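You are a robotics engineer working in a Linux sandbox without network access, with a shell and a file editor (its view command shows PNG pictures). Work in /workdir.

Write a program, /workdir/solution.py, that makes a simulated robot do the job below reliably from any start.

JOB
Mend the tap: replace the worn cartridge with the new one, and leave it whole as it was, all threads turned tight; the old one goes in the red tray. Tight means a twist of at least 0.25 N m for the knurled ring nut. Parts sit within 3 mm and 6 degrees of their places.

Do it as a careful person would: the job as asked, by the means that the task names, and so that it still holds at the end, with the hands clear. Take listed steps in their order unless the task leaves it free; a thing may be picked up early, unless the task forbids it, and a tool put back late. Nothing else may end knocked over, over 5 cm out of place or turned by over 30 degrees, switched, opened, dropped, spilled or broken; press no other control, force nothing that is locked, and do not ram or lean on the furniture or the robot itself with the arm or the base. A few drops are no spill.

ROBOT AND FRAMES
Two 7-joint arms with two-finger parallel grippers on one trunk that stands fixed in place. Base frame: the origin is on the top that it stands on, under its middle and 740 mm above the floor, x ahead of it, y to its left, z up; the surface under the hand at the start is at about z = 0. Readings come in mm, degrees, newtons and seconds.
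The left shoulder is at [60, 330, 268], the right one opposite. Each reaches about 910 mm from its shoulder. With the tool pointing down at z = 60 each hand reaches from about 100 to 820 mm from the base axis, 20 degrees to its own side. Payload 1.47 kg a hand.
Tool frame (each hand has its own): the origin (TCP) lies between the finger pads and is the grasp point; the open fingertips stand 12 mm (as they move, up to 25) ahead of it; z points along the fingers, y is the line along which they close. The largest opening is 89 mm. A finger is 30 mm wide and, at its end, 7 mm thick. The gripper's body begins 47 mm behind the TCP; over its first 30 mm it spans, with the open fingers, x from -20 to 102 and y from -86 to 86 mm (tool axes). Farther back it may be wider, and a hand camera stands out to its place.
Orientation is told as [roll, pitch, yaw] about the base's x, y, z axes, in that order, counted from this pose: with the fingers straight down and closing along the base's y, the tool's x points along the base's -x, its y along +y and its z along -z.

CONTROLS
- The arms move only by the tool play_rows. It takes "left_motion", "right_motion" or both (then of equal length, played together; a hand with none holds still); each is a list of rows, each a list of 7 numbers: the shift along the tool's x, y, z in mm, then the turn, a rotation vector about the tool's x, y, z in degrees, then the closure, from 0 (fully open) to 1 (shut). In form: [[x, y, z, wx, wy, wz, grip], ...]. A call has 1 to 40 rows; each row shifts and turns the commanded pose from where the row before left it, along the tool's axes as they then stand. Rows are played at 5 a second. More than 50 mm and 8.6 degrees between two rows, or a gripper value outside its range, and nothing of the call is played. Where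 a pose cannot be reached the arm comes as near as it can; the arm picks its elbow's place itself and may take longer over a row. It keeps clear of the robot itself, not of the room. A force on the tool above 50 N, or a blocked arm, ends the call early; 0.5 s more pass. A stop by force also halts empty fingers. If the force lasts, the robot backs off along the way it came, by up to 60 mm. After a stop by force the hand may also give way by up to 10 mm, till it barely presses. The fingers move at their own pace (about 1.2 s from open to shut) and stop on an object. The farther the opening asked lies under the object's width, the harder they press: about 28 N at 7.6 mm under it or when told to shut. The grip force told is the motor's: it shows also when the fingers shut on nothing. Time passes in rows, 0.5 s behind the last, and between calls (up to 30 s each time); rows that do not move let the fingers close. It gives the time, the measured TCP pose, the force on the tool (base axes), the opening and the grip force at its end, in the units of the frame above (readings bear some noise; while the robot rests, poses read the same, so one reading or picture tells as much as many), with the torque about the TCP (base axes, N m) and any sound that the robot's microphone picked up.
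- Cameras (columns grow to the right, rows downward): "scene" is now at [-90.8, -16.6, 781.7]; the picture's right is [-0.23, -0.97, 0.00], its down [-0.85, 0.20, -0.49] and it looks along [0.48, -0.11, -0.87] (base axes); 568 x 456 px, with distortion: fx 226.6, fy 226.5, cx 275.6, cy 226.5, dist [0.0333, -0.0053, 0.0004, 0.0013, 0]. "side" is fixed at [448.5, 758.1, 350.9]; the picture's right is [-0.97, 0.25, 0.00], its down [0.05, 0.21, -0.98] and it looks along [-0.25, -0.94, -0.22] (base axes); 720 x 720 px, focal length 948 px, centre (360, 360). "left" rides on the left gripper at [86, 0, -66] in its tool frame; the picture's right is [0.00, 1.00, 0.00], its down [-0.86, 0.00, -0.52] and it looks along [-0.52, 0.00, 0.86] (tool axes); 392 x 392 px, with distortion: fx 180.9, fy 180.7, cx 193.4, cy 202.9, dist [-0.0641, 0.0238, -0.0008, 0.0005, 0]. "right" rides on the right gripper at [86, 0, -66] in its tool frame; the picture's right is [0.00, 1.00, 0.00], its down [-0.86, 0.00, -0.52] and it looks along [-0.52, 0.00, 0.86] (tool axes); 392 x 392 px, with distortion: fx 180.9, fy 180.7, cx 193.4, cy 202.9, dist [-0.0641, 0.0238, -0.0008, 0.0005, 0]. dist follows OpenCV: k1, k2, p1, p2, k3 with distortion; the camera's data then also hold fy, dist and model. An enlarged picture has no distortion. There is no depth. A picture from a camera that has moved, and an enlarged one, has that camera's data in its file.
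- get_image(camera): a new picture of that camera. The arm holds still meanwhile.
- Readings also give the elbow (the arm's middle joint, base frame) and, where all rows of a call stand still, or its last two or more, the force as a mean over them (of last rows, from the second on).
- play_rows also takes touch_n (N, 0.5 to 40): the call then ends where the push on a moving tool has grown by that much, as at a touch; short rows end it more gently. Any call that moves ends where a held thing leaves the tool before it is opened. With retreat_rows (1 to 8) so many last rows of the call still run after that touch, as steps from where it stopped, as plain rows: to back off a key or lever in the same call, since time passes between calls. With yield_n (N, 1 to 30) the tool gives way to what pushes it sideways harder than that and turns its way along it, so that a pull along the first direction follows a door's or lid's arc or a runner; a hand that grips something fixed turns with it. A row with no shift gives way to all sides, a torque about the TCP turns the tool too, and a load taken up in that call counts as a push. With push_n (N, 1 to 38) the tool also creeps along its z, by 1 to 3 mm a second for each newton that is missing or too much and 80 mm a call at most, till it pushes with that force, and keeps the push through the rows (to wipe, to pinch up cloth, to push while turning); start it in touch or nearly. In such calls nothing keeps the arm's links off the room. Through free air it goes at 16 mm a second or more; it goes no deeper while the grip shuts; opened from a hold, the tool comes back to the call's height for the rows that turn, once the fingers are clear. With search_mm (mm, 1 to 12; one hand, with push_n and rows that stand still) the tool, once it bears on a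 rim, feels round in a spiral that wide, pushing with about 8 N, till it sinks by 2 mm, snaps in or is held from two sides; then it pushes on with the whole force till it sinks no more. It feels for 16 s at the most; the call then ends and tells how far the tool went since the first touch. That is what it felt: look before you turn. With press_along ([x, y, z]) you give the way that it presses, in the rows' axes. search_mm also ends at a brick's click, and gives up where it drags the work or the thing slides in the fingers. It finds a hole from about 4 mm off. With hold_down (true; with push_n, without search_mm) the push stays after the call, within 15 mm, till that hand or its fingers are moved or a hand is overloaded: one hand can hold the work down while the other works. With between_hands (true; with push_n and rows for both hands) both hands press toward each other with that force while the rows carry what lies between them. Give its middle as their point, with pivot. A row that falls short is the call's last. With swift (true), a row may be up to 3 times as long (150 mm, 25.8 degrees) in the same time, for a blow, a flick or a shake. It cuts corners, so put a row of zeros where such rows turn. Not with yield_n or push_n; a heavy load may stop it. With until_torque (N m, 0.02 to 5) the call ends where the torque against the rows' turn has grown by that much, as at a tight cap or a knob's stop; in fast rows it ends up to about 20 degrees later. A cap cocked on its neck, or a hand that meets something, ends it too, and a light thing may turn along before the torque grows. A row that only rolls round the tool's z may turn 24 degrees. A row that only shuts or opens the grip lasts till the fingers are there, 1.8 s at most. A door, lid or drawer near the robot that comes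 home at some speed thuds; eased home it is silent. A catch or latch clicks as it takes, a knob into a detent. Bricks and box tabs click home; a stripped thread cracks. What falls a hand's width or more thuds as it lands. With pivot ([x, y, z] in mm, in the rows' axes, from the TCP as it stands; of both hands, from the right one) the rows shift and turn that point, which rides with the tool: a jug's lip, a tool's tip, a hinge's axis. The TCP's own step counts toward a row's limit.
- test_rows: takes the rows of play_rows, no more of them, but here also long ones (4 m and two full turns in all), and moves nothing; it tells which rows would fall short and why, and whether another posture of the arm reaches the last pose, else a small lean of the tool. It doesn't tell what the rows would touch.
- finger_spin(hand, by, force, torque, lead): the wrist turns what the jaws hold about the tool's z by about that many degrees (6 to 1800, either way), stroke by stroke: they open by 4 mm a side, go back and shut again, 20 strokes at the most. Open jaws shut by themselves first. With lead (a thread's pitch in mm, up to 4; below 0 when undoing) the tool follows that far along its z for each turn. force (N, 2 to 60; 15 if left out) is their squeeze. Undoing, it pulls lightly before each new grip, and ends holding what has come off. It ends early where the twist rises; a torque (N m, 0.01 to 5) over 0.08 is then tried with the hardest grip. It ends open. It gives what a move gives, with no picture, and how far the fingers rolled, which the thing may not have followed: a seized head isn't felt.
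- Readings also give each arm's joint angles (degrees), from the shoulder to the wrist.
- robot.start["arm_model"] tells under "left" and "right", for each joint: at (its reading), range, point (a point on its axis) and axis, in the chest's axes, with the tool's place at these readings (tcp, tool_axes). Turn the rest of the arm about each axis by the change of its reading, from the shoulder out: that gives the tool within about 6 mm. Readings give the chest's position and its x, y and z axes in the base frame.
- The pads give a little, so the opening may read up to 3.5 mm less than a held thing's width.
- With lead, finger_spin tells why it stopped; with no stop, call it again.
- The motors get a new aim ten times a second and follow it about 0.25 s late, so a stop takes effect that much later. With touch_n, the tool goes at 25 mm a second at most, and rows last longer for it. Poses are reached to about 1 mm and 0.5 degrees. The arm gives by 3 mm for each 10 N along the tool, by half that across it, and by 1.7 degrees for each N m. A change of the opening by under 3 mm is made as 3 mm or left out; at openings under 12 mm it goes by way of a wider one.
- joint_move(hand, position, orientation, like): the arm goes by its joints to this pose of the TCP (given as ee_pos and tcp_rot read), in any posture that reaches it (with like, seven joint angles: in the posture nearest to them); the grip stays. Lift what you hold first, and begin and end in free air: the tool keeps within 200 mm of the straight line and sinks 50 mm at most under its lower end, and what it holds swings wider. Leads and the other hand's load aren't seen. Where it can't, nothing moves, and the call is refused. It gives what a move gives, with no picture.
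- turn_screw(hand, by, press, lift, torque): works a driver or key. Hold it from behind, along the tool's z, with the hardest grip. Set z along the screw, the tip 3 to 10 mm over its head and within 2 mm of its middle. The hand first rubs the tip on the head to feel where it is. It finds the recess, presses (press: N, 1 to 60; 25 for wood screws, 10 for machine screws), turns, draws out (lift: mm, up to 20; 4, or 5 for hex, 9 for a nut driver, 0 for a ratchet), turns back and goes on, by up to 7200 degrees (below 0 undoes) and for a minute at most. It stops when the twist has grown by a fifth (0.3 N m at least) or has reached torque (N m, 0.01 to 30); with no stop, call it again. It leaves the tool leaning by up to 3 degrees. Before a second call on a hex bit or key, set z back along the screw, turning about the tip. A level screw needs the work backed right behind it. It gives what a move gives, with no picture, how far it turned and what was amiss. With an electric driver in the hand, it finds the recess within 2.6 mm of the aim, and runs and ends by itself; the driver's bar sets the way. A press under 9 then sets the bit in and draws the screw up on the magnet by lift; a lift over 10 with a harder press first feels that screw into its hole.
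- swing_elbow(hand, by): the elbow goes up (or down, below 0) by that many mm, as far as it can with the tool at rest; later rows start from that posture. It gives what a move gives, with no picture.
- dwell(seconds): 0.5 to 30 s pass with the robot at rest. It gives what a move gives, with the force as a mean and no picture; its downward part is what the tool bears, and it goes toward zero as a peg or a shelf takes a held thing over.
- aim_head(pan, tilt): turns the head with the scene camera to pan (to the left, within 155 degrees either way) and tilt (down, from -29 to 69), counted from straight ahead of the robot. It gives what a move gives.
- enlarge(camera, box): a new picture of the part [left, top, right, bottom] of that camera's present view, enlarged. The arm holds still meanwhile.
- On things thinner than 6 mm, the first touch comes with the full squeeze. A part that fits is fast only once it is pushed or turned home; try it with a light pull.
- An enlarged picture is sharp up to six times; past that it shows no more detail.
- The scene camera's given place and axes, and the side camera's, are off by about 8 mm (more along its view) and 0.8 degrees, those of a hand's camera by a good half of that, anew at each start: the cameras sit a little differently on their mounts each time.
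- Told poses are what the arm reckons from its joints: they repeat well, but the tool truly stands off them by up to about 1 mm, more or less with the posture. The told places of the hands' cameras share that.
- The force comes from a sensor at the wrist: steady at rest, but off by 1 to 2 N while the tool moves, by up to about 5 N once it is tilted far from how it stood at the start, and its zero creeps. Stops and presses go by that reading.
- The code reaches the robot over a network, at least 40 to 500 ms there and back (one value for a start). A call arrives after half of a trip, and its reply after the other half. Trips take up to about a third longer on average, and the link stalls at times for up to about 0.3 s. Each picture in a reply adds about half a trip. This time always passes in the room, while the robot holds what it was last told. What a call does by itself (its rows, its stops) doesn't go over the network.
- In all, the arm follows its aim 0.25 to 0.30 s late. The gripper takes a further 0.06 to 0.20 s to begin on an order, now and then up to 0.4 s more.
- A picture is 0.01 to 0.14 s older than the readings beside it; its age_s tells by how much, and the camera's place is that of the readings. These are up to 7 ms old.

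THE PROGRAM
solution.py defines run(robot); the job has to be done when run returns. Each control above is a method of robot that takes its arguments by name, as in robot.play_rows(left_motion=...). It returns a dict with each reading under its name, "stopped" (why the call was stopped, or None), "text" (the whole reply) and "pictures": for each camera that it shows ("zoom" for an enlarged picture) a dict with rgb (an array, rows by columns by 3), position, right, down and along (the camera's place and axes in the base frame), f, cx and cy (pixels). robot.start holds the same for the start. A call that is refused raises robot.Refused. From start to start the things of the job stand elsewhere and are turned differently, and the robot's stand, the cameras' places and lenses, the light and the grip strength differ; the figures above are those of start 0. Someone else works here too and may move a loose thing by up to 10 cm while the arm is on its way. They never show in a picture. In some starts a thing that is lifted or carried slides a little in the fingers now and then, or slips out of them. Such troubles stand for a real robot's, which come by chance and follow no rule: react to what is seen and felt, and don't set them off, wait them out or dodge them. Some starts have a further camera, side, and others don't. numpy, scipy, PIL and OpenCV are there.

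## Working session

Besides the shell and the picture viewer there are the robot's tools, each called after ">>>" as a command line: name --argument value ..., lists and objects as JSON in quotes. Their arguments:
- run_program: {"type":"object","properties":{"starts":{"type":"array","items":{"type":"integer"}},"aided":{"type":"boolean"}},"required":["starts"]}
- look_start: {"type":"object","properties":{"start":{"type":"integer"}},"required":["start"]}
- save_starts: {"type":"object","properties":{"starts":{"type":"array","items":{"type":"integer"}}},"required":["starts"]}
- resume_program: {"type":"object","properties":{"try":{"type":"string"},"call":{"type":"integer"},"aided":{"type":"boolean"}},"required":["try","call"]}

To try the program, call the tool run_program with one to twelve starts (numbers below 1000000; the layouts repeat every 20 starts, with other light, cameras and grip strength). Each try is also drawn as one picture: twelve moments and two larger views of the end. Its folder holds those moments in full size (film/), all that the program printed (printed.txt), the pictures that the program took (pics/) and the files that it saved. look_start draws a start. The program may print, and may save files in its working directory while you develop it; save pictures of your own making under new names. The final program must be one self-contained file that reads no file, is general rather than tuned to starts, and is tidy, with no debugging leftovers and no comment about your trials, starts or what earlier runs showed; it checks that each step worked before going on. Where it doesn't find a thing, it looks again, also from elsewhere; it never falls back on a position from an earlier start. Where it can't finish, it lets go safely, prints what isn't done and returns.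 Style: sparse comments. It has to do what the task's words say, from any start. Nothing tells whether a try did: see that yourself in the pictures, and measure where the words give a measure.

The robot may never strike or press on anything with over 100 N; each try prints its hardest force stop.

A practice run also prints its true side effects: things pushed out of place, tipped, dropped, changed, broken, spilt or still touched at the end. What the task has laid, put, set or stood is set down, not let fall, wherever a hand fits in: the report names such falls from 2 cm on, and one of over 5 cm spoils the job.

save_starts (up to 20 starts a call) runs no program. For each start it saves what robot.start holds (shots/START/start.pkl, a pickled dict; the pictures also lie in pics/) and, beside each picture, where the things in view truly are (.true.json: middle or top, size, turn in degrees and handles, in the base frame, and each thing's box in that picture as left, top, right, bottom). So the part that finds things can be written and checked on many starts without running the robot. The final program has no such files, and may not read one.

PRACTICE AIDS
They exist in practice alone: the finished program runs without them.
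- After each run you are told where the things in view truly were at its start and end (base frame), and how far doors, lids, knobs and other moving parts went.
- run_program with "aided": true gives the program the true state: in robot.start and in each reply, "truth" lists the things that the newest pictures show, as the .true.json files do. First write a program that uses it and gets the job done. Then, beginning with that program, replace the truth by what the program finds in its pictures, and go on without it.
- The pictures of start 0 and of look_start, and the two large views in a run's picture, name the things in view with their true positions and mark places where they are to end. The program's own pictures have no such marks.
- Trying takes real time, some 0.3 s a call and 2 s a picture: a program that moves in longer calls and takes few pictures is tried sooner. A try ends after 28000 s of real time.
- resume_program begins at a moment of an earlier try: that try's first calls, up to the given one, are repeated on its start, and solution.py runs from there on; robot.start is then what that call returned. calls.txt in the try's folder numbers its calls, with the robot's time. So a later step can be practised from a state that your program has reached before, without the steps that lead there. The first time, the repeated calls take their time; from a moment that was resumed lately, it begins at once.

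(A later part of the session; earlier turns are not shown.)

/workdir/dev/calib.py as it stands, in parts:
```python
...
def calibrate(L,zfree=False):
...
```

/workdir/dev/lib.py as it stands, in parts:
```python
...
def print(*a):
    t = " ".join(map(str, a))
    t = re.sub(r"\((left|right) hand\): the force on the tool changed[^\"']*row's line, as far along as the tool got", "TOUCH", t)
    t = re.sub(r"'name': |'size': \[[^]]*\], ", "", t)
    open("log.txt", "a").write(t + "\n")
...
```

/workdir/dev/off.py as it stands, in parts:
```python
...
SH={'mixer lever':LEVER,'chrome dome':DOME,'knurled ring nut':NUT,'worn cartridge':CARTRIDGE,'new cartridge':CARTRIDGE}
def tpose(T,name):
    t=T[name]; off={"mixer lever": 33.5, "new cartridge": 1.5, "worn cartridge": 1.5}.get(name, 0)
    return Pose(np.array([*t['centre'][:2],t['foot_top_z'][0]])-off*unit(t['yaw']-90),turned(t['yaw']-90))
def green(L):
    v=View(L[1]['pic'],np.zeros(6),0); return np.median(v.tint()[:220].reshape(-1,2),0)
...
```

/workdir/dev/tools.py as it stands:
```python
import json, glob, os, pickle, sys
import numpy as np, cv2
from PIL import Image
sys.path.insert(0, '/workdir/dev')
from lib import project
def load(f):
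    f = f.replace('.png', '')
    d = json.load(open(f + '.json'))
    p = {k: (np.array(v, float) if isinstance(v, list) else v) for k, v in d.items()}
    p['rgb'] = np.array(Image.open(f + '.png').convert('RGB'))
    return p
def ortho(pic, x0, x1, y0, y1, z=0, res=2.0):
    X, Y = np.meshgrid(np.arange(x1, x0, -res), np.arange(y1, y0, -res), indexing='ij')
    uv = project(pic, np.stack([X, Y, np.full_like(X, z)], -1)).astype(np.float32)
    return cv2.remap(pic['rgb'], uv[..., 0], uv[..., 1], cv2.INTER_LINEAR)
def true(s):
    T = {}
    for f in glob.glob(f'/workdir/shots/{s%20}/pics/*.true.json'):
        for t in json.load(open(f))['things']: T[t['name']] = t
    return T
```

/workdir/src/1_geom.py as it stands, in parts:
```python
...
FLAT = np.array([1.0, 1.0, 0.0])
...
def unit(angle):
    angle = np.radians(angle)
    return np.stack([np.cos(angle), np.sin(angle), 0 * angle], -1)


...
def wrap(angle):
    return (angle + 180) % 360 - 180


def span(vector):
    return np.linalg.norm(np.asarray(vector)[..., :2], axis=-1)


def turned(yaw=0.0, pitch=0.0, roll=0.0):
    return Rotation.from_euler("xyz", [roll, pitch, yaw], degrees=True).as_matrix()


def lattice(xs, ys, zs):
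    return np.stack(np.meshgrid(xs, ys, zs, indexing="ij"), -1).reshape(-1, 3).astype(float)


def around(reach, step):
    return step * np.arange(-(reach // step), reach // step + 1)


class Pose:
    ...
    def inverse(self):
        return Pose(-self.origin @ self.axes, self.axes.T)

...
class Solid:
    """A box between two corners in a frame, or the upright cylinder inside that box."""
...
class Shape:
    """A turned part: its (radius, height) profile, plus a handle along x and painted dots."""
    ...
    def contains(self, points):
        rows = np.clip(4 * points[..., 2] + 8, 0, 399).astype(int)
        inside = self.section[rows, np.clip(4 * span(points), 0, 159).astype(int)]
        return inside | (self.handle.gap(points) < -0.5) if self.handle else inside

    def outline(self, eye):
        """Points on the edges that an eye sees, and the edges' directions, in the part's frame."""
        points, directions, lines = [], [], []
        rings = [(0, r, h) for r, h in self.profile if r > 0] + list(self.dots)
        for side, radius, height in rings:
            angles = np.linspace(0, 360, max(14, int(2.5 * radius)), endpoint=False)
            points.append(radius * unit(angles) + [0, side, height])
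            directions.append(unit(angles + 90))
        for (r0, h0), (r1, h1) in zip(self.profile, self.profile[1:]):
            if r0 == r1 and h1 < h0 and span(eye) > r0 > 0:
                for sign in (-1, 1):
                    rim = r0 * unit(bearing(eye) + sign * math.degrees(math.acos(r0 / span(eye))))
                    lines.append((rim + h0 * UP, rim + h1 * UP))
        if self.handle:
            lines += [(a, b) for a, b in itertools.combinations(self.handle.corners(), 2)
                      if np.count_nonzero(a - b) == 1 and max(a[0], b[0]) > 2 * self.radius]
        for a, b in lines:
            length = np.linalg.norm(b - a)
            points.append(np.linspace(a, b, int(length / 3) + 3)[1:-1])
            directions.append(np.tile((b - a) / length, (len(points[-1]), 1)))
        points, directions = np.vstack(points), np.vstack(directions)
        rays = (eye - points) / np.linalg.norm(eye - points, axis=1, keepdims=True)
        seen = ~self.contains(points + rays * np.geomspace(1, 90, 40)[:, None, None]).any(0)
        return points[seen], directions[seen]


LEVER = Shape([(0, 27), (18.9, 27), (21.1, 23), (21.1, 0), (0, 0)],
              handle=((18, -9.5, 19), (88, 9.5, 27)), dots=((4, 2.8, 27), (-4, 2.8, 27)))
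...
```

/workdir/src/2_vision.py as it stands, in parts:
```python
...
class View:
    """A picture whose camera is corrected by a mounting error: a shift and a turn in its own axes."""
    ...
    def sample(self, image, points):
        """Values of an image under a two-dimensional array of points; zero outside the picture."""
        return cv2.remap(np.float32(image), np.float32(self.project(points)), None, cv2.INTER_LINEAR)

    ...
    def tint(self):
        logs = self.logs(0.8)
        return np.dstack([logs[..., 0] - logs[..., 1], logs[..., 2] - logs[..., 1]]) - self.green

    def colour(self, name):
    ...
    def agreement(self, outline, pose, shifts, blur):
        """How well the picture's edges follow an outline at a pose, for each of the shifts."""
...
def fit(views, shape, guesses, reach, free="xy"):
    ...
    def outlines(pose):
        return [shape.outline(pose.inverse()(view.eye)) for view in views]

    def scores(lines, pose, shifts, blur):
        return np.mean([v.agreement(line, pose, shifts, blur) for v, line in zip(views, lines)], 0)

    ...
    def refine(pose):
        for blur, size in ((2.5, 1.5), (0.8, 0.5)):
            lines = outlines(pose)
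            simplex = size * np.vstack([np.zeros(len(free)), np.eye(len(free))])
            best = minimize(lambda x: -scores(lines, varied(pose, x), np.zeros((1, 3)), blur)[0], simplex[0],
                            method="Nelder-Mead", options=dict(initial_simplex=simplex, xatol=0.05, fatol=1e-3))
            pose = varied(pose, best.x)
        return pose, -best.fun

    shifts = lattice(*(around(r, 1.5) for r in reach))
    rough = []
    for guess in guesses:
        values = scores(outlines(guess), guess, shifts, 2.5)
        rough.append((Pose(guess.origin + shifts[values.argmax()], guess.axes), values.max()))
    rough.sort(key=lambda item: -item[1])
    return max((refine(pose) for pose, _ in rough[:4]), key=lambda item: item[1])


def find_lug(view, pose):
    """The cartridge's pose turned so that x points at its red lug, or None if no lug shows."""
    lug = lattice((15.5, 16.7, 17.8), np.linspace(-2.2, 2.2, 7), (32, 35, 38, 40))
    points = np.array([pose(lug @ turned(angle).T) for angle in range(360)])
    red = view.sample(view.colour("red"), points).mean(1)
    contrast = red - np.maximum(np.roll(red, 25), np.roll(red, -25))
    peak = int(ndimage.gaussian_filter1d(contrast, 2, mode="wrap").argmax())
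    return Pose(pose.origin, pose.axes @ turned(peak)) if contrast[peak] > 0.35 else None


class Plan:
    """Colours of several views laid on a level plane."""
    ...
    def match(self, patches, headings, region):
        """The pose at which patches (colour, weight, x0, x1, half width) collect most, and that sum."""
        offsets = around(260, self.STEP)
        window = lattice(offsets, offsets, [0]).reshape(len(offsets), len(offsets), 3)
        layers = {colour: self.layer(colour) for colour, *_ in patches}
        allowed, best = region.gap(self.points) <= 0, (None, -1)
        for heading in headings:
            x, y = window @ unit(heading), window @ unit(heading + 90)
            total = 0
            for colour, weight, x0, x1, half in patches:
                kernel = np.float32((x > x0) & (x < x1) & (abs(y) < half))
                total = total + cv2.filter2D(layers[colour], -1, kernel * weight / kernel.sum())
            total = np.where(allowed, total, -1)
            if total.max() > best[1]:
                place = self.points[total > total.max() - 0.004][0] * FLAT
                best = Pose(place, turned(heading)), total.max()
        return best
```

View /tmp/a.png

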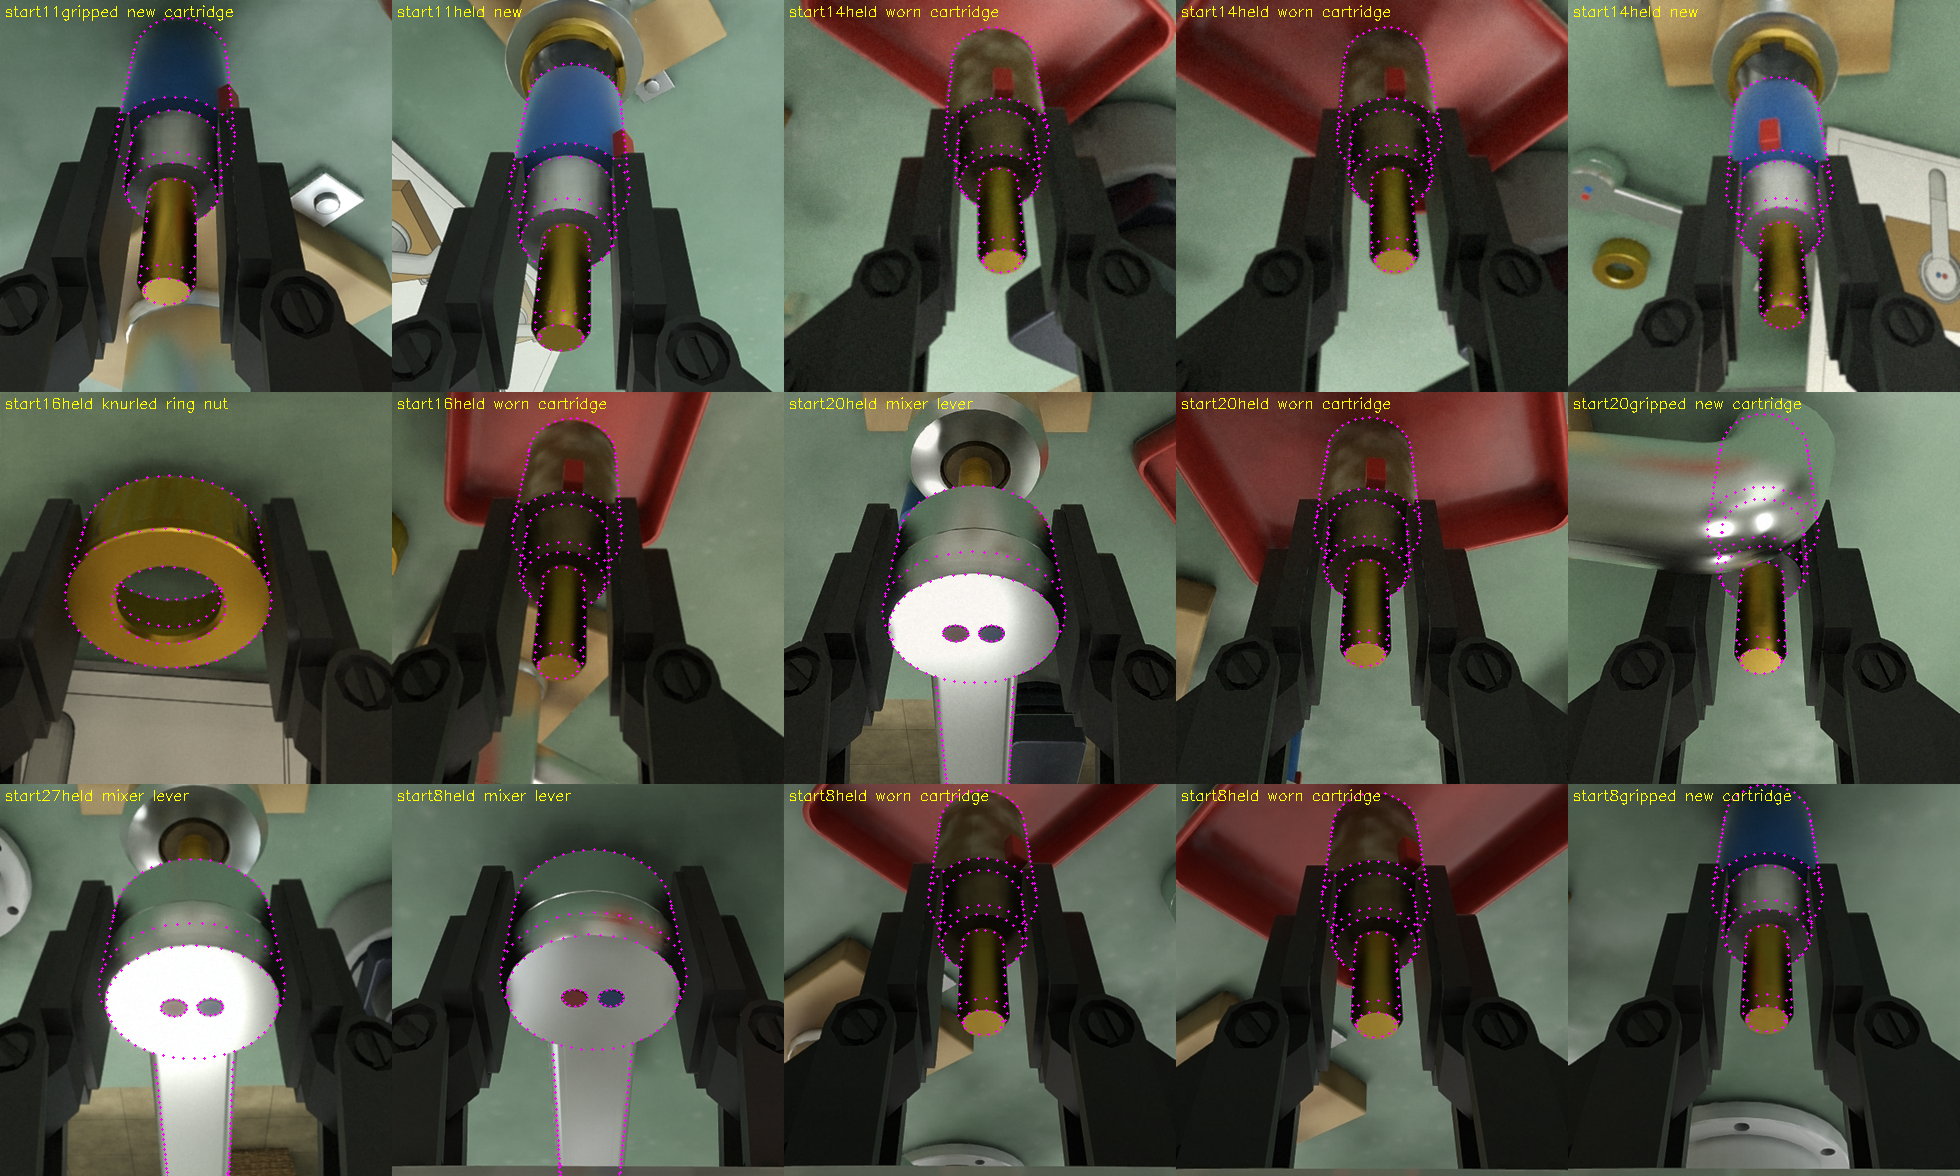

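```bash
cd /workdir; cat > /tmp/t2.py <<'E'
exec(open('/workdir/dev/off.py').read())
import calib, collections
from builtins import print
data=collections.defaultdict(list)
for run in sorted(glob.glob('runs/016_*')):
    L=pickle.load(open(run+'/log.pkl','rb')); X=calib.calibrate(L)[0]; x=X[:6]; g=green(L)
    for r in L:
        tag=r['tag']; kind,_,name=tag.partition(' '); name={'new':'new cartridge','nut':'knurled ring nut','old':'worn cartridge'}.get(name,name)
        if name not in SH or kind not in('put','fetch','held','gripped','over') or 'zoom' not in r: continue
        if 'worn' in name and kind=='put': continue
        v=View(r['zoom'],x,g); tp=tpose(r['T'],name)
        p,s=fit([v],SH[name],[tp],(3,3,0),'xy'+('c' if 'lever' in name else ''))
        if s>0.4: v.fields={0.8:v.fields[0.8]}; v.picture={k:q for k,q in v.picture.items() if k!='rgb'}; data[SH[name]].append((v,p))
Z=lattice(around(0.6,0.3),around(0.3,0.3),[0])
def total(shape,d): return np.mean([ (lambda o:v.agreement(o,p,Z,0.8).max()*len(o[0]))(shape.outline(p.inverse()(v.eye))) for v,p in d[::2]])
def ring(d,r,h,shape):
    tot=0
    for v,p in d:
        A=np.arange(0,360,6.); P=r*unit(A)+[0,0,h]; eye=p.inverse()(v.eye); rays=(eye-P)/np.linalg.norm(eye-P,axis=1,keepdims=True)
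        seen=~shape.contains(P+rays*np.geomspace(3,90,30)[:,None,None]).any(0)
        if seen.any(): tot+=v.agreement((P[seen],unit(A+90)[seen]),p,np.zeros((1,3)),0.8)[0]
    return tot/len(d)
for nm,shape in (('lever',LEVER),('dome',DOME),('nut',NUT),('cart',CARTRIDGE)):
    d=data[shape]; print(nm,len(d))
    for r,h in list(shape.profile)+([(21.1,16.3)] if nm=='lever' else []):
        if r==0: continue
        o=minimize(lambda x:-ring(d,*x,shape),[r,h],method='Nelder-Mead',options=dict(initial_simplex=np.array([r,h])+[[0,0],[.4,0],[0,.8]],xatol=.05,fatol=1e-3))
        print('  ',r,h,'%.2f ->'%ring(d,r,h,shape),np.round(o.x,2).tolist(),'%.2f'%-o.fun)
d=data[LEVER]
for h in (27,25,23,21,19):
    ys=np.arange(6,12,.5); xs=np.linspace(28,80,15)
    print(h,[ '%.1f:%.2f'%(y,np.mean([v.agreement((lattice(xs,[-y,y],[h]),np.tile([1.,0,0],(30,1))),p,np.zeros((1,3)),0.8)[0] for v,p in d])) for y in ys])
E
python3 /tmp/t2.py
```

```text
lever 57
   18.9 27.0 0.70 -> [18.84, 26.86] 0.71
   21.1 23.0 0.41 -> [21.14, 22.07] 0.47
   21.1 0.0 0.54 -> [19.9, -1.42] 0.67
   21.1 16.3 0.60 -> [21.1, 15.4] 0.65
dome 57
   11.9 33.0 0.92 -> [11.88, 32.86] 0.92
   22.4 30.6 0.68 -> [22.36, 30.5] 0.68
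   26.1 23.8 0.75 -> [26.12, 23.8] 0.76
   26.1 0.0 0.48 -> [26.52, 1.48] 0.59
   24.0 0.0 0.21 -> [23.57, 0.76] 0.21
   24.0 23.0 0.04 -> [26.16, 23.79] 0.76
   21.0 29.0 0.49 -> [21.25, 29.0] 0.51
nut 55
   12.4 18.0 0.87 -> [12.57, 17.75] 0.89
   22.2 17.6 0.89 -> [22.16, 17.64] 0.89
   22.2 0.0 0.75 -> [21.62, -1.32] 0.78
   19.0 0.0 0.73 -> [18.7, 1.0] 0.79
   19.0 14.0 0.00 -> [20.48, 14.53] 0.78
   11.6 14.0 0.56 -> [11.74, 16.56] 0.87
cart 47
   4.1 78.0 0.75 -> [4.23, 77.73] 0.81
   5.1 76.0 0.30 -> [5.37, 76.6] 0.46
   5.1 56.0 0.77 -> [5.08, 55.26] 0.86
   10.0 56.0 0.48 -> [9.9, 55.8] 0.50
   11.1 54.0 0.37 -> [11.01, 53.95] 0.37
   11.1 40.0 0.70 -> [11.38, 40.54] 0.72
   15.0 40.0 0.52 -> [14.86, 39.85] 0.53
   15.0 0.0 0.41 -> [14.7, 1.47] 0.57
27 ['6.0:0.02', '6.5:0.06', '7.0:0.16', '7.5:0.26', '8.0:0.34', '8.5:0.43', '9.0:0.56', '9.5:0.65', '10.0:0.57', '10.5:0.44', '11.0:0.26', '11.5:0.09']
25 ['6.0:0.02', '6.5:0.05', '7.0:0.14', '7.5:0.25', '8.0:0.34', '8.5:0.42', '9.0:0.54', '9.5:0.68', '10.0:0.68', '10.5:0.56', '11.0:0.40', '11.5:0.21']
23 ['6.0:0.02', '6.5:0.05', '7.0:0.12', '7.5:0.22', '8.0:0.33', '8.5:0.41', '9.0:0.52', '9.5:0.65', '10.0:0.73', '10.5:0.67', '11.0:0.53', '11.5:0.33']
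21 ['6.0:0.02', '6.5:0.04', '7.0:0.10', '7.5:0.20', '8.0:0.31', '8.5:0.40', '9.0:0.48', '9.5:0.61', '10.0:0.71', '10.5:0.73', '11.0:0.63', '11.5:0.46']
19 ['6.0:0.02', '6.5:0.04', '7.0:0.09', '7.5:0.16', '8.0:0.27', '8.5:0.36', '9.0:0.44', '9.5:0.54', '10.0:0.65', '10.5:0.70', '11.0:0.66', '11.5:0.54']
```

```bash
cd /workdir; python3 - <<'E'
import pickle,numpy as np
s=pickle.load(open('shots/0/start.pkl','rb')); print([k for k in s]); m=s['arm_model']['left']
print(m.keys() if isinstance(m,dict) else m)
for j in m['joints']: print(j)
print({k:v for k,v in m.items() if k!='joints'})
E
```

```text
['stopped', 'text', 't', 'left_ee_pos', 'left_tcp_rot', 'left_contact_force', 'left_ft_torque', 'left_gripper_width', 'left_grasp_force', 'left_joint angles', 'left_elbow', 'right_ee_pos', 'right_tcp_rot', 'right_contact_force', 'right_ft_torque', 'right_gripper_width', 'right_grasp_force', 'right_joint angles', 'right_elbow', 'chest position', 'chest axes', 'head pan, tilt', 'pictures', 'arm_model']
dict_keys(['at', 'range', 'point', 'axis', 'slides', 'tcp', 'tool_axes'])Traceback (most recent call last):
  File "<stdin>", line 4, in <module>
KeyError: 'joints'
```

```bash
cd /workdir; python3 - <<'E'
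import pickle,numpy as np
s=pickle.load(open('shots/0/start.pkl','rb')); m=s['arm_model']['left']
for k,v in m.items(): print(k,np.round(np.array(v,float),1).tolist())
print({k:type(v).__name__ for k,v in s['pictures']['left'].items()})
E
```

```text
at [63.0, -28.9, -24.8, 122.2, -11.7, 84.5, -137.8]
range [[-175.0, 175.0], [-116.0, 118.0], [-175.0, 175.0], [-3.0, 181.0], [-175.0, 175.0], [-95.0, 178.0], [-175.0, 175.0]]
point [[60.0, 330.0, 0.0], [60.0, 330.0, 0.0], [-4.2, 456.2, 256.5], [34.3, 429.0, 279.6], [302.9, 207.0, 322.5], [302.9, 207.0, 322.5], [359.1, 155.9, 225.4]]
axis [[0.0, 0.0, -1.0], [0.9, 0.5, 0.0], [0.2, -0.4, -0.9], [0.6, 0.7, -0.2], [-0.7, 0.7, 0.1], [0.7, 0.7, -0.0], [0.0, 0.0, 1.0]]
slides [0.0, 0.0, 0.0, 0.0, 0.0, 0.0, 0.0]
tcp [359.0, 155.8, 75.6]
tool_axes [[-1.0, -0.0, 0.0], [-0.0, 1.0, -0.0], [-0.0, -0.0, -1.0]]
{'position': 'ndarray', 'right': 'ndarray', 'down': 'ndarray', 'along': 'ndarray', 'f': 'float', 'cx': 'float', 'cy': 'float', 'fy': 'float', 'dist': 'ndarray', 'model': 'str', 'age_s': 'float', 'rgb': 'ndarray'}
```

```bash
cd /workdir/src; python3 - <<'E'
s=open('1_geom.py').read()
a=s.index('LEVER = Shape(')
s=s[:a]+'''LEVER = Shape([(0, 27), (18.9, 27), (21.1, 22.3), (21.1, 15.4), (20.9, 0), (0, 0)],
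              handle=((18, -10, 19), (88, 10, 26.5)), dots=((4, 2.8, 27), (-4, 2.8, 27)))
DOME = Shape([(11.9, 32.9), (22.4, 30.5), (26.1, 23.8), (25.7, 0), (23.5, 0), (23.5, 23), (21, 29)])
NUT = Shape([(12.5, 17.8), (22.2, 17.6), (22.2, 0), (19, 0), (19, 15), (11.7, 16.4)])
CARTRIDGE = Shape([(0, 77.8), (4.2, 77.8), (5.1, 76.5), (5.1, 55.6), (10, 55.6), (11.1, 54), (11.1, 40),
                   (14.9, 40), (14.9, 1.6), (0, 0)])
'''
s=s.replace("if r0 == r1 and h1 < h0 and span(eye) > r0 > 0:","if h0 - h1 > 5 and abs(r0 - r1) < 1 and span(eye) > r0 > 0:")
open('1_geom.py','w').write(s)
s=open('2_vision.py').read()
s=s.replace('''    shifts = lattice(*(around(r, 1.5) for r in reach))
    rough = []
    for guess in guesses:
        values = scores(outlines(guess), guess, shifts, 2.5)''','''    step, coarse = (1.5, 2.5) if max(reach) <= 12 else (2.5, 5)
    shifts = lattice(*(around(r, step) for r in reach))
    rough = []
    for guess in guesses:
        values = scores(outlines(guess), guess, shifts, coarse)''')
s=s.replace("for blur, size in ((2.5, 1.5), (0.8, 0.5)):","for blur, size in ((coarse, step), (0.8, 0.5)):")
s=s.replace('''red = view.sample(view.colour("red"), points).mean(1)''','''red = view.sample(np.clip(view.tint()[..., 0] / 0.5, 0, 1) * ~view.colour("brass"), points).mean(1)''')
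s=s.replace('''                place = self.points[total > total.max() - 0.004][0] * FLAT''','''                near = ndimage.label(total > total.max() - 0.01)[0]
                place = self.points[near == near.flat[total.argmax()]].mean(0) * FLAT''')
open('2_vision.py','w').write(s)
E
cat > /tmp/t3.py <<'E'
exec(open('/workdir/dev/off.py').read())
from builtins import print
O=Pose((0,0,0))
for run in sorted(glob.glob('runs/01[46]_*')):
    if not os.path.exists(run+'/log.pkl'): continue
    L=pickle.load(open(run+'/log.pkl','rb')); g=green(L); T=L[3]['T']; t0=time.time()
    V=[View(r['pic'],np.zeros(6),g) for r in L[:2]]
    b,s=Plan(V,15).match([('wood',2,-56,56,65),('wood',-1.5,-80,80,90)],[180],Solid(O,(80,-200,-1),(450,400,99)))
    tr,s2=Plan(V,14).match([('red',2,-66,66,51),('red',-1.7,-86,86,71)],range(0,180,10),Solid(O,(-50,-400,-1),(600,450,99)))
    lf,s3=Plan(V,0).match([('paper',1,0,30,210),('table',1,-30,-4,240),('table',-3,0,30,210),('table',2,0,30,250)],range(-45,46,3),Solid(O,(200,-250,-1),(700,550,99)))
    lt=T['leaflet']; lp=Pose(np.array([*lt['centre'][:2],0])-97*unit(lt['yaw']+90),turned(lt['yaw']+90))
    print(run[5:],'board',(b.origin-T['chrome dome']['centre'])[:2],'%.2f'%s,'tray',((tr.origin-T['red tray']['centre'])[:2],round(wrap(2*(tr.heading-T['red tray']['yaw']))/2)) if 'red tray' in T else None,'%.2f'%s2,'leaf',lp.inverse()(lf.origin)[:2],round(wrap(lf.heading-lp.heading)),'%.2f'%s3,'%.1fs'%(time.time()-t0))
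E
cd /workdir; python3 /tmp/t3.py
```

```text
014_start0 board [-5.6 -2.8] 1.12 tray (array([-2.3, -5.3]), 2) 0.97 leaf [-5. -3.] 0 2.25 0.7s
014_start1 board [ 4. -2.] 0.94 tray (array([1., 3.]), -3) 0.96 leaf [6.1 5.1] 1 2.07 0.7s
014_start10 board [ 4. -4.] 1.05 tray (array([3., 4.]), 3) 0.99 leaf [8.9 2.7] 1 2.16 0.7s
014_start3 board [ 5. -7.] 0.95 tray (array([ 5., -7.]), 2) 0.96 leaf [ 8.6 -6.1] 1 2.15 0.6s
014_start4 board [-4.  2.] 1.12 tray (array([ 4., -2.]), -5) 0.88 leaf [4.1 2.9] 1 2.23 0.6s
014_start5 board [ 6. -4.] 0.95 tray (array([0., 0.]), -4) 0.97 leaf [8.  2.6] 1 2.15 0.7s
014_start6 board [ 4. -6.] 0.96 tray (array([ 3., -7.]), -1) 0.95 leaf [ 3.9 -5.5] 2 2.15 0.6s
014_start7 board [ 2. -6.] 0.97 tray (array([18.,  5.]), -29) 0.69 leaf [ 4.7 -7.8] 1 2.16 0.7s
014_start8 board [-10. -14.] 1.01 tray (array([-9., -1.]), 3) 0.98 leaf [-10.2  -1.4] 0 2.17 0.6s
014_start9 board [ 2. -6.] 0.91 tray (array([4., 0.]), -5) 0.96 leaf [ 8.4 -0.9] 2 2.08 0.6s
016_start11 board [-4. -8.] 0.87 tray (array([ -1.7, -11.7]), -3) 0.92 leaf [ 1. -3.] 0 2.19 0.6s
016_start13 board [-2.  0.] 0.88 tray (array([ 0., -1.]), -4) 0.99 leaf [2.4 8.6] -1 2.14 0.6s
016_start14 board [ 4. -6.] 0.94 tray (array([3., 1.]), 2) 1.02 leaf [1.1 7.1] 0 2.05 0.6s
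016_start16 board [  0. -14.] 0.92 tray (array([ 1., -8.]), 1) 0.99 leaf [ 4.7 -3.3] 1 2.12 0.7s
016_start17 board [ 2. -2.] 0.98 tray (array([0., 0.]), 3) 0.99 leaf [ 5.9 -1.3] 1 2.11 0.6s
016_start18 board [-2. -6.] 1.00 tray (array([-3., -3.]), 1) 1.01 leaf [-0.1  0.2] 0 2.16 0.6s
016_start19 board [-2.  2.] 0.85 tray (array([-1.,  0.]), 1) 0.96 leaf [ 0.4 13.4] -2 2.16 0.6s
016_start20 board [ 0. -2.] 0.99 tray (array([ 1.7, -1.3]), 2) 0.99 leaf [ 3. -1.] 0 2.21 0.5s
016_start21 board [ -4. -10.] 0.95 tray (array([-7., -9.]), -3) 0.96 leaf [2.2 4. ] -2 2.01 0.5s
016_start23 board [ 4. -6.] 0.97 tray (array([ 3., -3.]), 2) 1.00 leaf [ 9.3 -4.2] 1 2.11 0.5s
016_start27 board [ -2. -10.] 0.98 tray (array([ 0., -5.]), 1) 0.85 leaf [-3.3 -5.5] 1 2.17 0.5s
016_start8 board [-10. -14.] 0.95 tray (array([-9., -3.]), 3) 0.98 leaf [-10.1   0.6] 0 2.16 0.5s
```

```bash
cd /workdir; ls; ls src dev; cat src/1_geom.py
```

```text
dev
lm.py
mk
mont.py
pics
runs
shots
show.py
solution.py
src
start0
dev:
a1.py
a2.py
a3.py
calib.py
e1.py
e2.py
e3.py
e4.py
e5.py
e6.py
e7.py
e8.py
e9.py
lib.py
off.py
tools.py
world.py

src:
1_geom.py
2_vision.py
"""Replace a mixer tap's cartridge with the left arm and its hand camera. Units: mm, degrees, N."""
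import itertools
import math

import cv2
import numpy as np
from scipy import ndimage
from scipy.optimize import least_squares, minimize
from scipy.spatial.transform import Rotation

UP = np.array([0.0, 0.0, 1.0])
FLAT = np.array([1.0, 1.0, 0.0])


class Mishap(Exception):
    """A step went wrong and may be tried again."""


class GiveUp(Exception):
    """The job cannot be finished."""


# Geometry

def unit(angle):
    angle = np.radians(angle)
    return np.stack([np.cos(angle), np.sin(angle), 0 * angle], -1)


def bearing(vector):
    return math.degrees(math.atan2(vector[1], vector[0]))


def wrap(angle):
    return (angle + 180) % 360 - 180


def span(vector):
    return np.linalg.norm(np.asarray(vector)[..., :2], axis=-1)


def turned(yaw=0.0, pitch=0.0, roll=0.0):
    return Rotation.from_euler("xyz", [roll, pitch, yaw], degrees=True).as_matrix()


def lattice(xs, ys, zs):
    return np.stack(np.meshgrid(xs, ys, zs, indexing="ij"), -1).reshape(-1, 3).astype(float)


def around(reach, step):
    return step * np.arange(-(reach // step), reach // step + 1)


class Pose:
    def __init__(self, origin, axes=np.eye(3)):
        self.origin, self.axes = np.array(origin, float), axes

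    def __call__(self, points):
        return self.origin + np.asarray(points) @ self.axes.T

    def __matmul__(self, other):
        return Pose(self(other.origin), self.axes @ other.axes)

    def inverse(self):
        return Pose(-self.origin @ self.axes, self.axes.T)

    @property
    def heading(self):
        return bearing(self.axes[:, 0])

    @property
    def tilt(self):
        return math.degrees(math.acos(np.clip(self.axes[2, 2], -1, 1)))


class Solid:
    """A box between two corners in a frame, or the upright cylinder inside that box."""

    def __init__(self, pose, low, high, cylinder=False):
        self.pose, self.back, self.cylinder = pose, pose.inverse(), cylinder
        self.low, self.high = np.array(low, float), np.array(high, float)

    @classmethod
    def post(cls, pose, radius, height):
        return cls(pose, (-radius, -radius, 0), (radius, radius, height), True)

    def gap(self, points):
        local = self.back(points)
        out = np.maximum(self.low - local, local - self.high)
        if self.cylinder:
            out = np.stack([span(local) - self.high[0], out[..., 2]], -1)
        return np.linalg.norm(np.maximum(out, 0), axis=-1) + np.minimum(out.max(-1), 0)

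    def corners(self):
        if self.cylinder:
            ring = self.high[0] * unit(np.arange(0, 360, 30))
            return self.pose(np.vstack([ring, ring + self.high[2] * UP]))
        return self.pose(lattice(*zip(self.low, self.high)))


class Shape:
    """A turned part: its (radius, height) profile, plus a handle along x and painted dots."""

    def __init__(self, profile, handle=None, dots=()):
        self.profile, self.dots = np.array(profile, float), dots
        self.radius, self.height = self.profile.max(0)
        self.handle = Solid(Pose((0, 0, 0)), *handle) if handle else None
        section = cv2.fillPoly(np.zeros((400, 160), np.uint8), [np.int32(4 * self.profile + [0, 8])], 1)
        self.section = cv2.erode(section, np.ones((5, 5), np.uint8)) > 0

    def solids(self, pose):
        solids = [Solid.post(pose, self.radius, self.height)]
        return solids + ([Solid(pose, self.handle.low, self.handle.high)] if self.handle else [])

    def corners(self, pose):
        return np.vstack([solid.corners() for solid in self.solids(pose)])

    def contains(self, points):
        rows = np.clip(4 * points[..., 2] + 8, 0, 399).astype(int)
        inside = self.section[rows, np.clip(4 * span(points), 0, 159).astype(int)]
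        return inside | (self.handle.gap(points) < -0.5) if self.handle else inside

    def outline(self, eye):
        """Points on the edges that an eye sees, and the edges' directions, in the part's frame."""
        points, directions, lines = [], [], []
        rings = [(0, r, h) for r, h in self.profile if r > 0] + list(self.dots)
        for side, radius, height in rings:
            angles = np.linspace(0, 360, max(14, int(2.5 * radius)), endpoint=False)
            points.append(radius * unit(angles) + [0, side, height])
            directions.append(unit(angles + 90))
        for (r0, h0), (r1, h1) in zip(self.profile, self.profile[1:]):
            if h0 - h1 > 5 and abs(r0 - r1) < 1 and span(eye) > r0 > 0:
                for sign in (-1, 1):
                    rim = r0 * unit(bearing(eye) + sign * math.degrees(math.acos(r0 / span(eye))))
                    lines.append((rim + h0 * UP, rim + h1 * UP))
        if self.handle:
            lines += [(a, b) for a, b in itertools.combinations(self.handle.corners(), 2)
                      if np.count_nonzero(a - b) == 1 and max(a[0], b[0]) > 2 * self.radius]
        for a, b in lines:
            length = np.linalg.norm(b - a)
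            points.append(np.linspace(a, b, int(length / 3) + 3)[1:-1])
            directions.append(np.tile((b - a) / length, (len(points[-1]), 1)))
        points, directions = np.vstack(points), np.vstack(directions)
        rays = (eye - points) / np.linalg.norm(eye - points, axis=1, keepdims=True)
        seen = ~self.contains(points + rays * np.geomspace(1, 90, 40)[:, None, None]).any(0)
        return points[seen], directions[seen]


LEVER = Shape([(0, 27), (18.9, 27), (21.1, 22.3), (21.1, 15.4), (20.9, 0), (0, 0)],
              handle=((18, -10, 19), (88, 10, 26.5)), dots=((4, 2.8, 27), (-4, 2.8, 27)))
DOME = Shape([(11.9, 32.9), (22.4, 30.5), (26.1, 23.8), (25.7, 0), (23.5, 0), (23.5, 23), (21, 29)])
NUT = Shape([(12.5, 17.8), (22.2, 17.6), (22.2, 0), (19, 0), (19, 15), (11.7, 16.4)])
CARTRIDGE = Shape([(0, 77.8), (4.2, 77.8), (5.1, 76.5), (5.1, 55.6), (10, 55.6), (11.1, 54), (11.1, 40),
                   (14.9, 40), (14.9, 1.6), (0, 0)])
```

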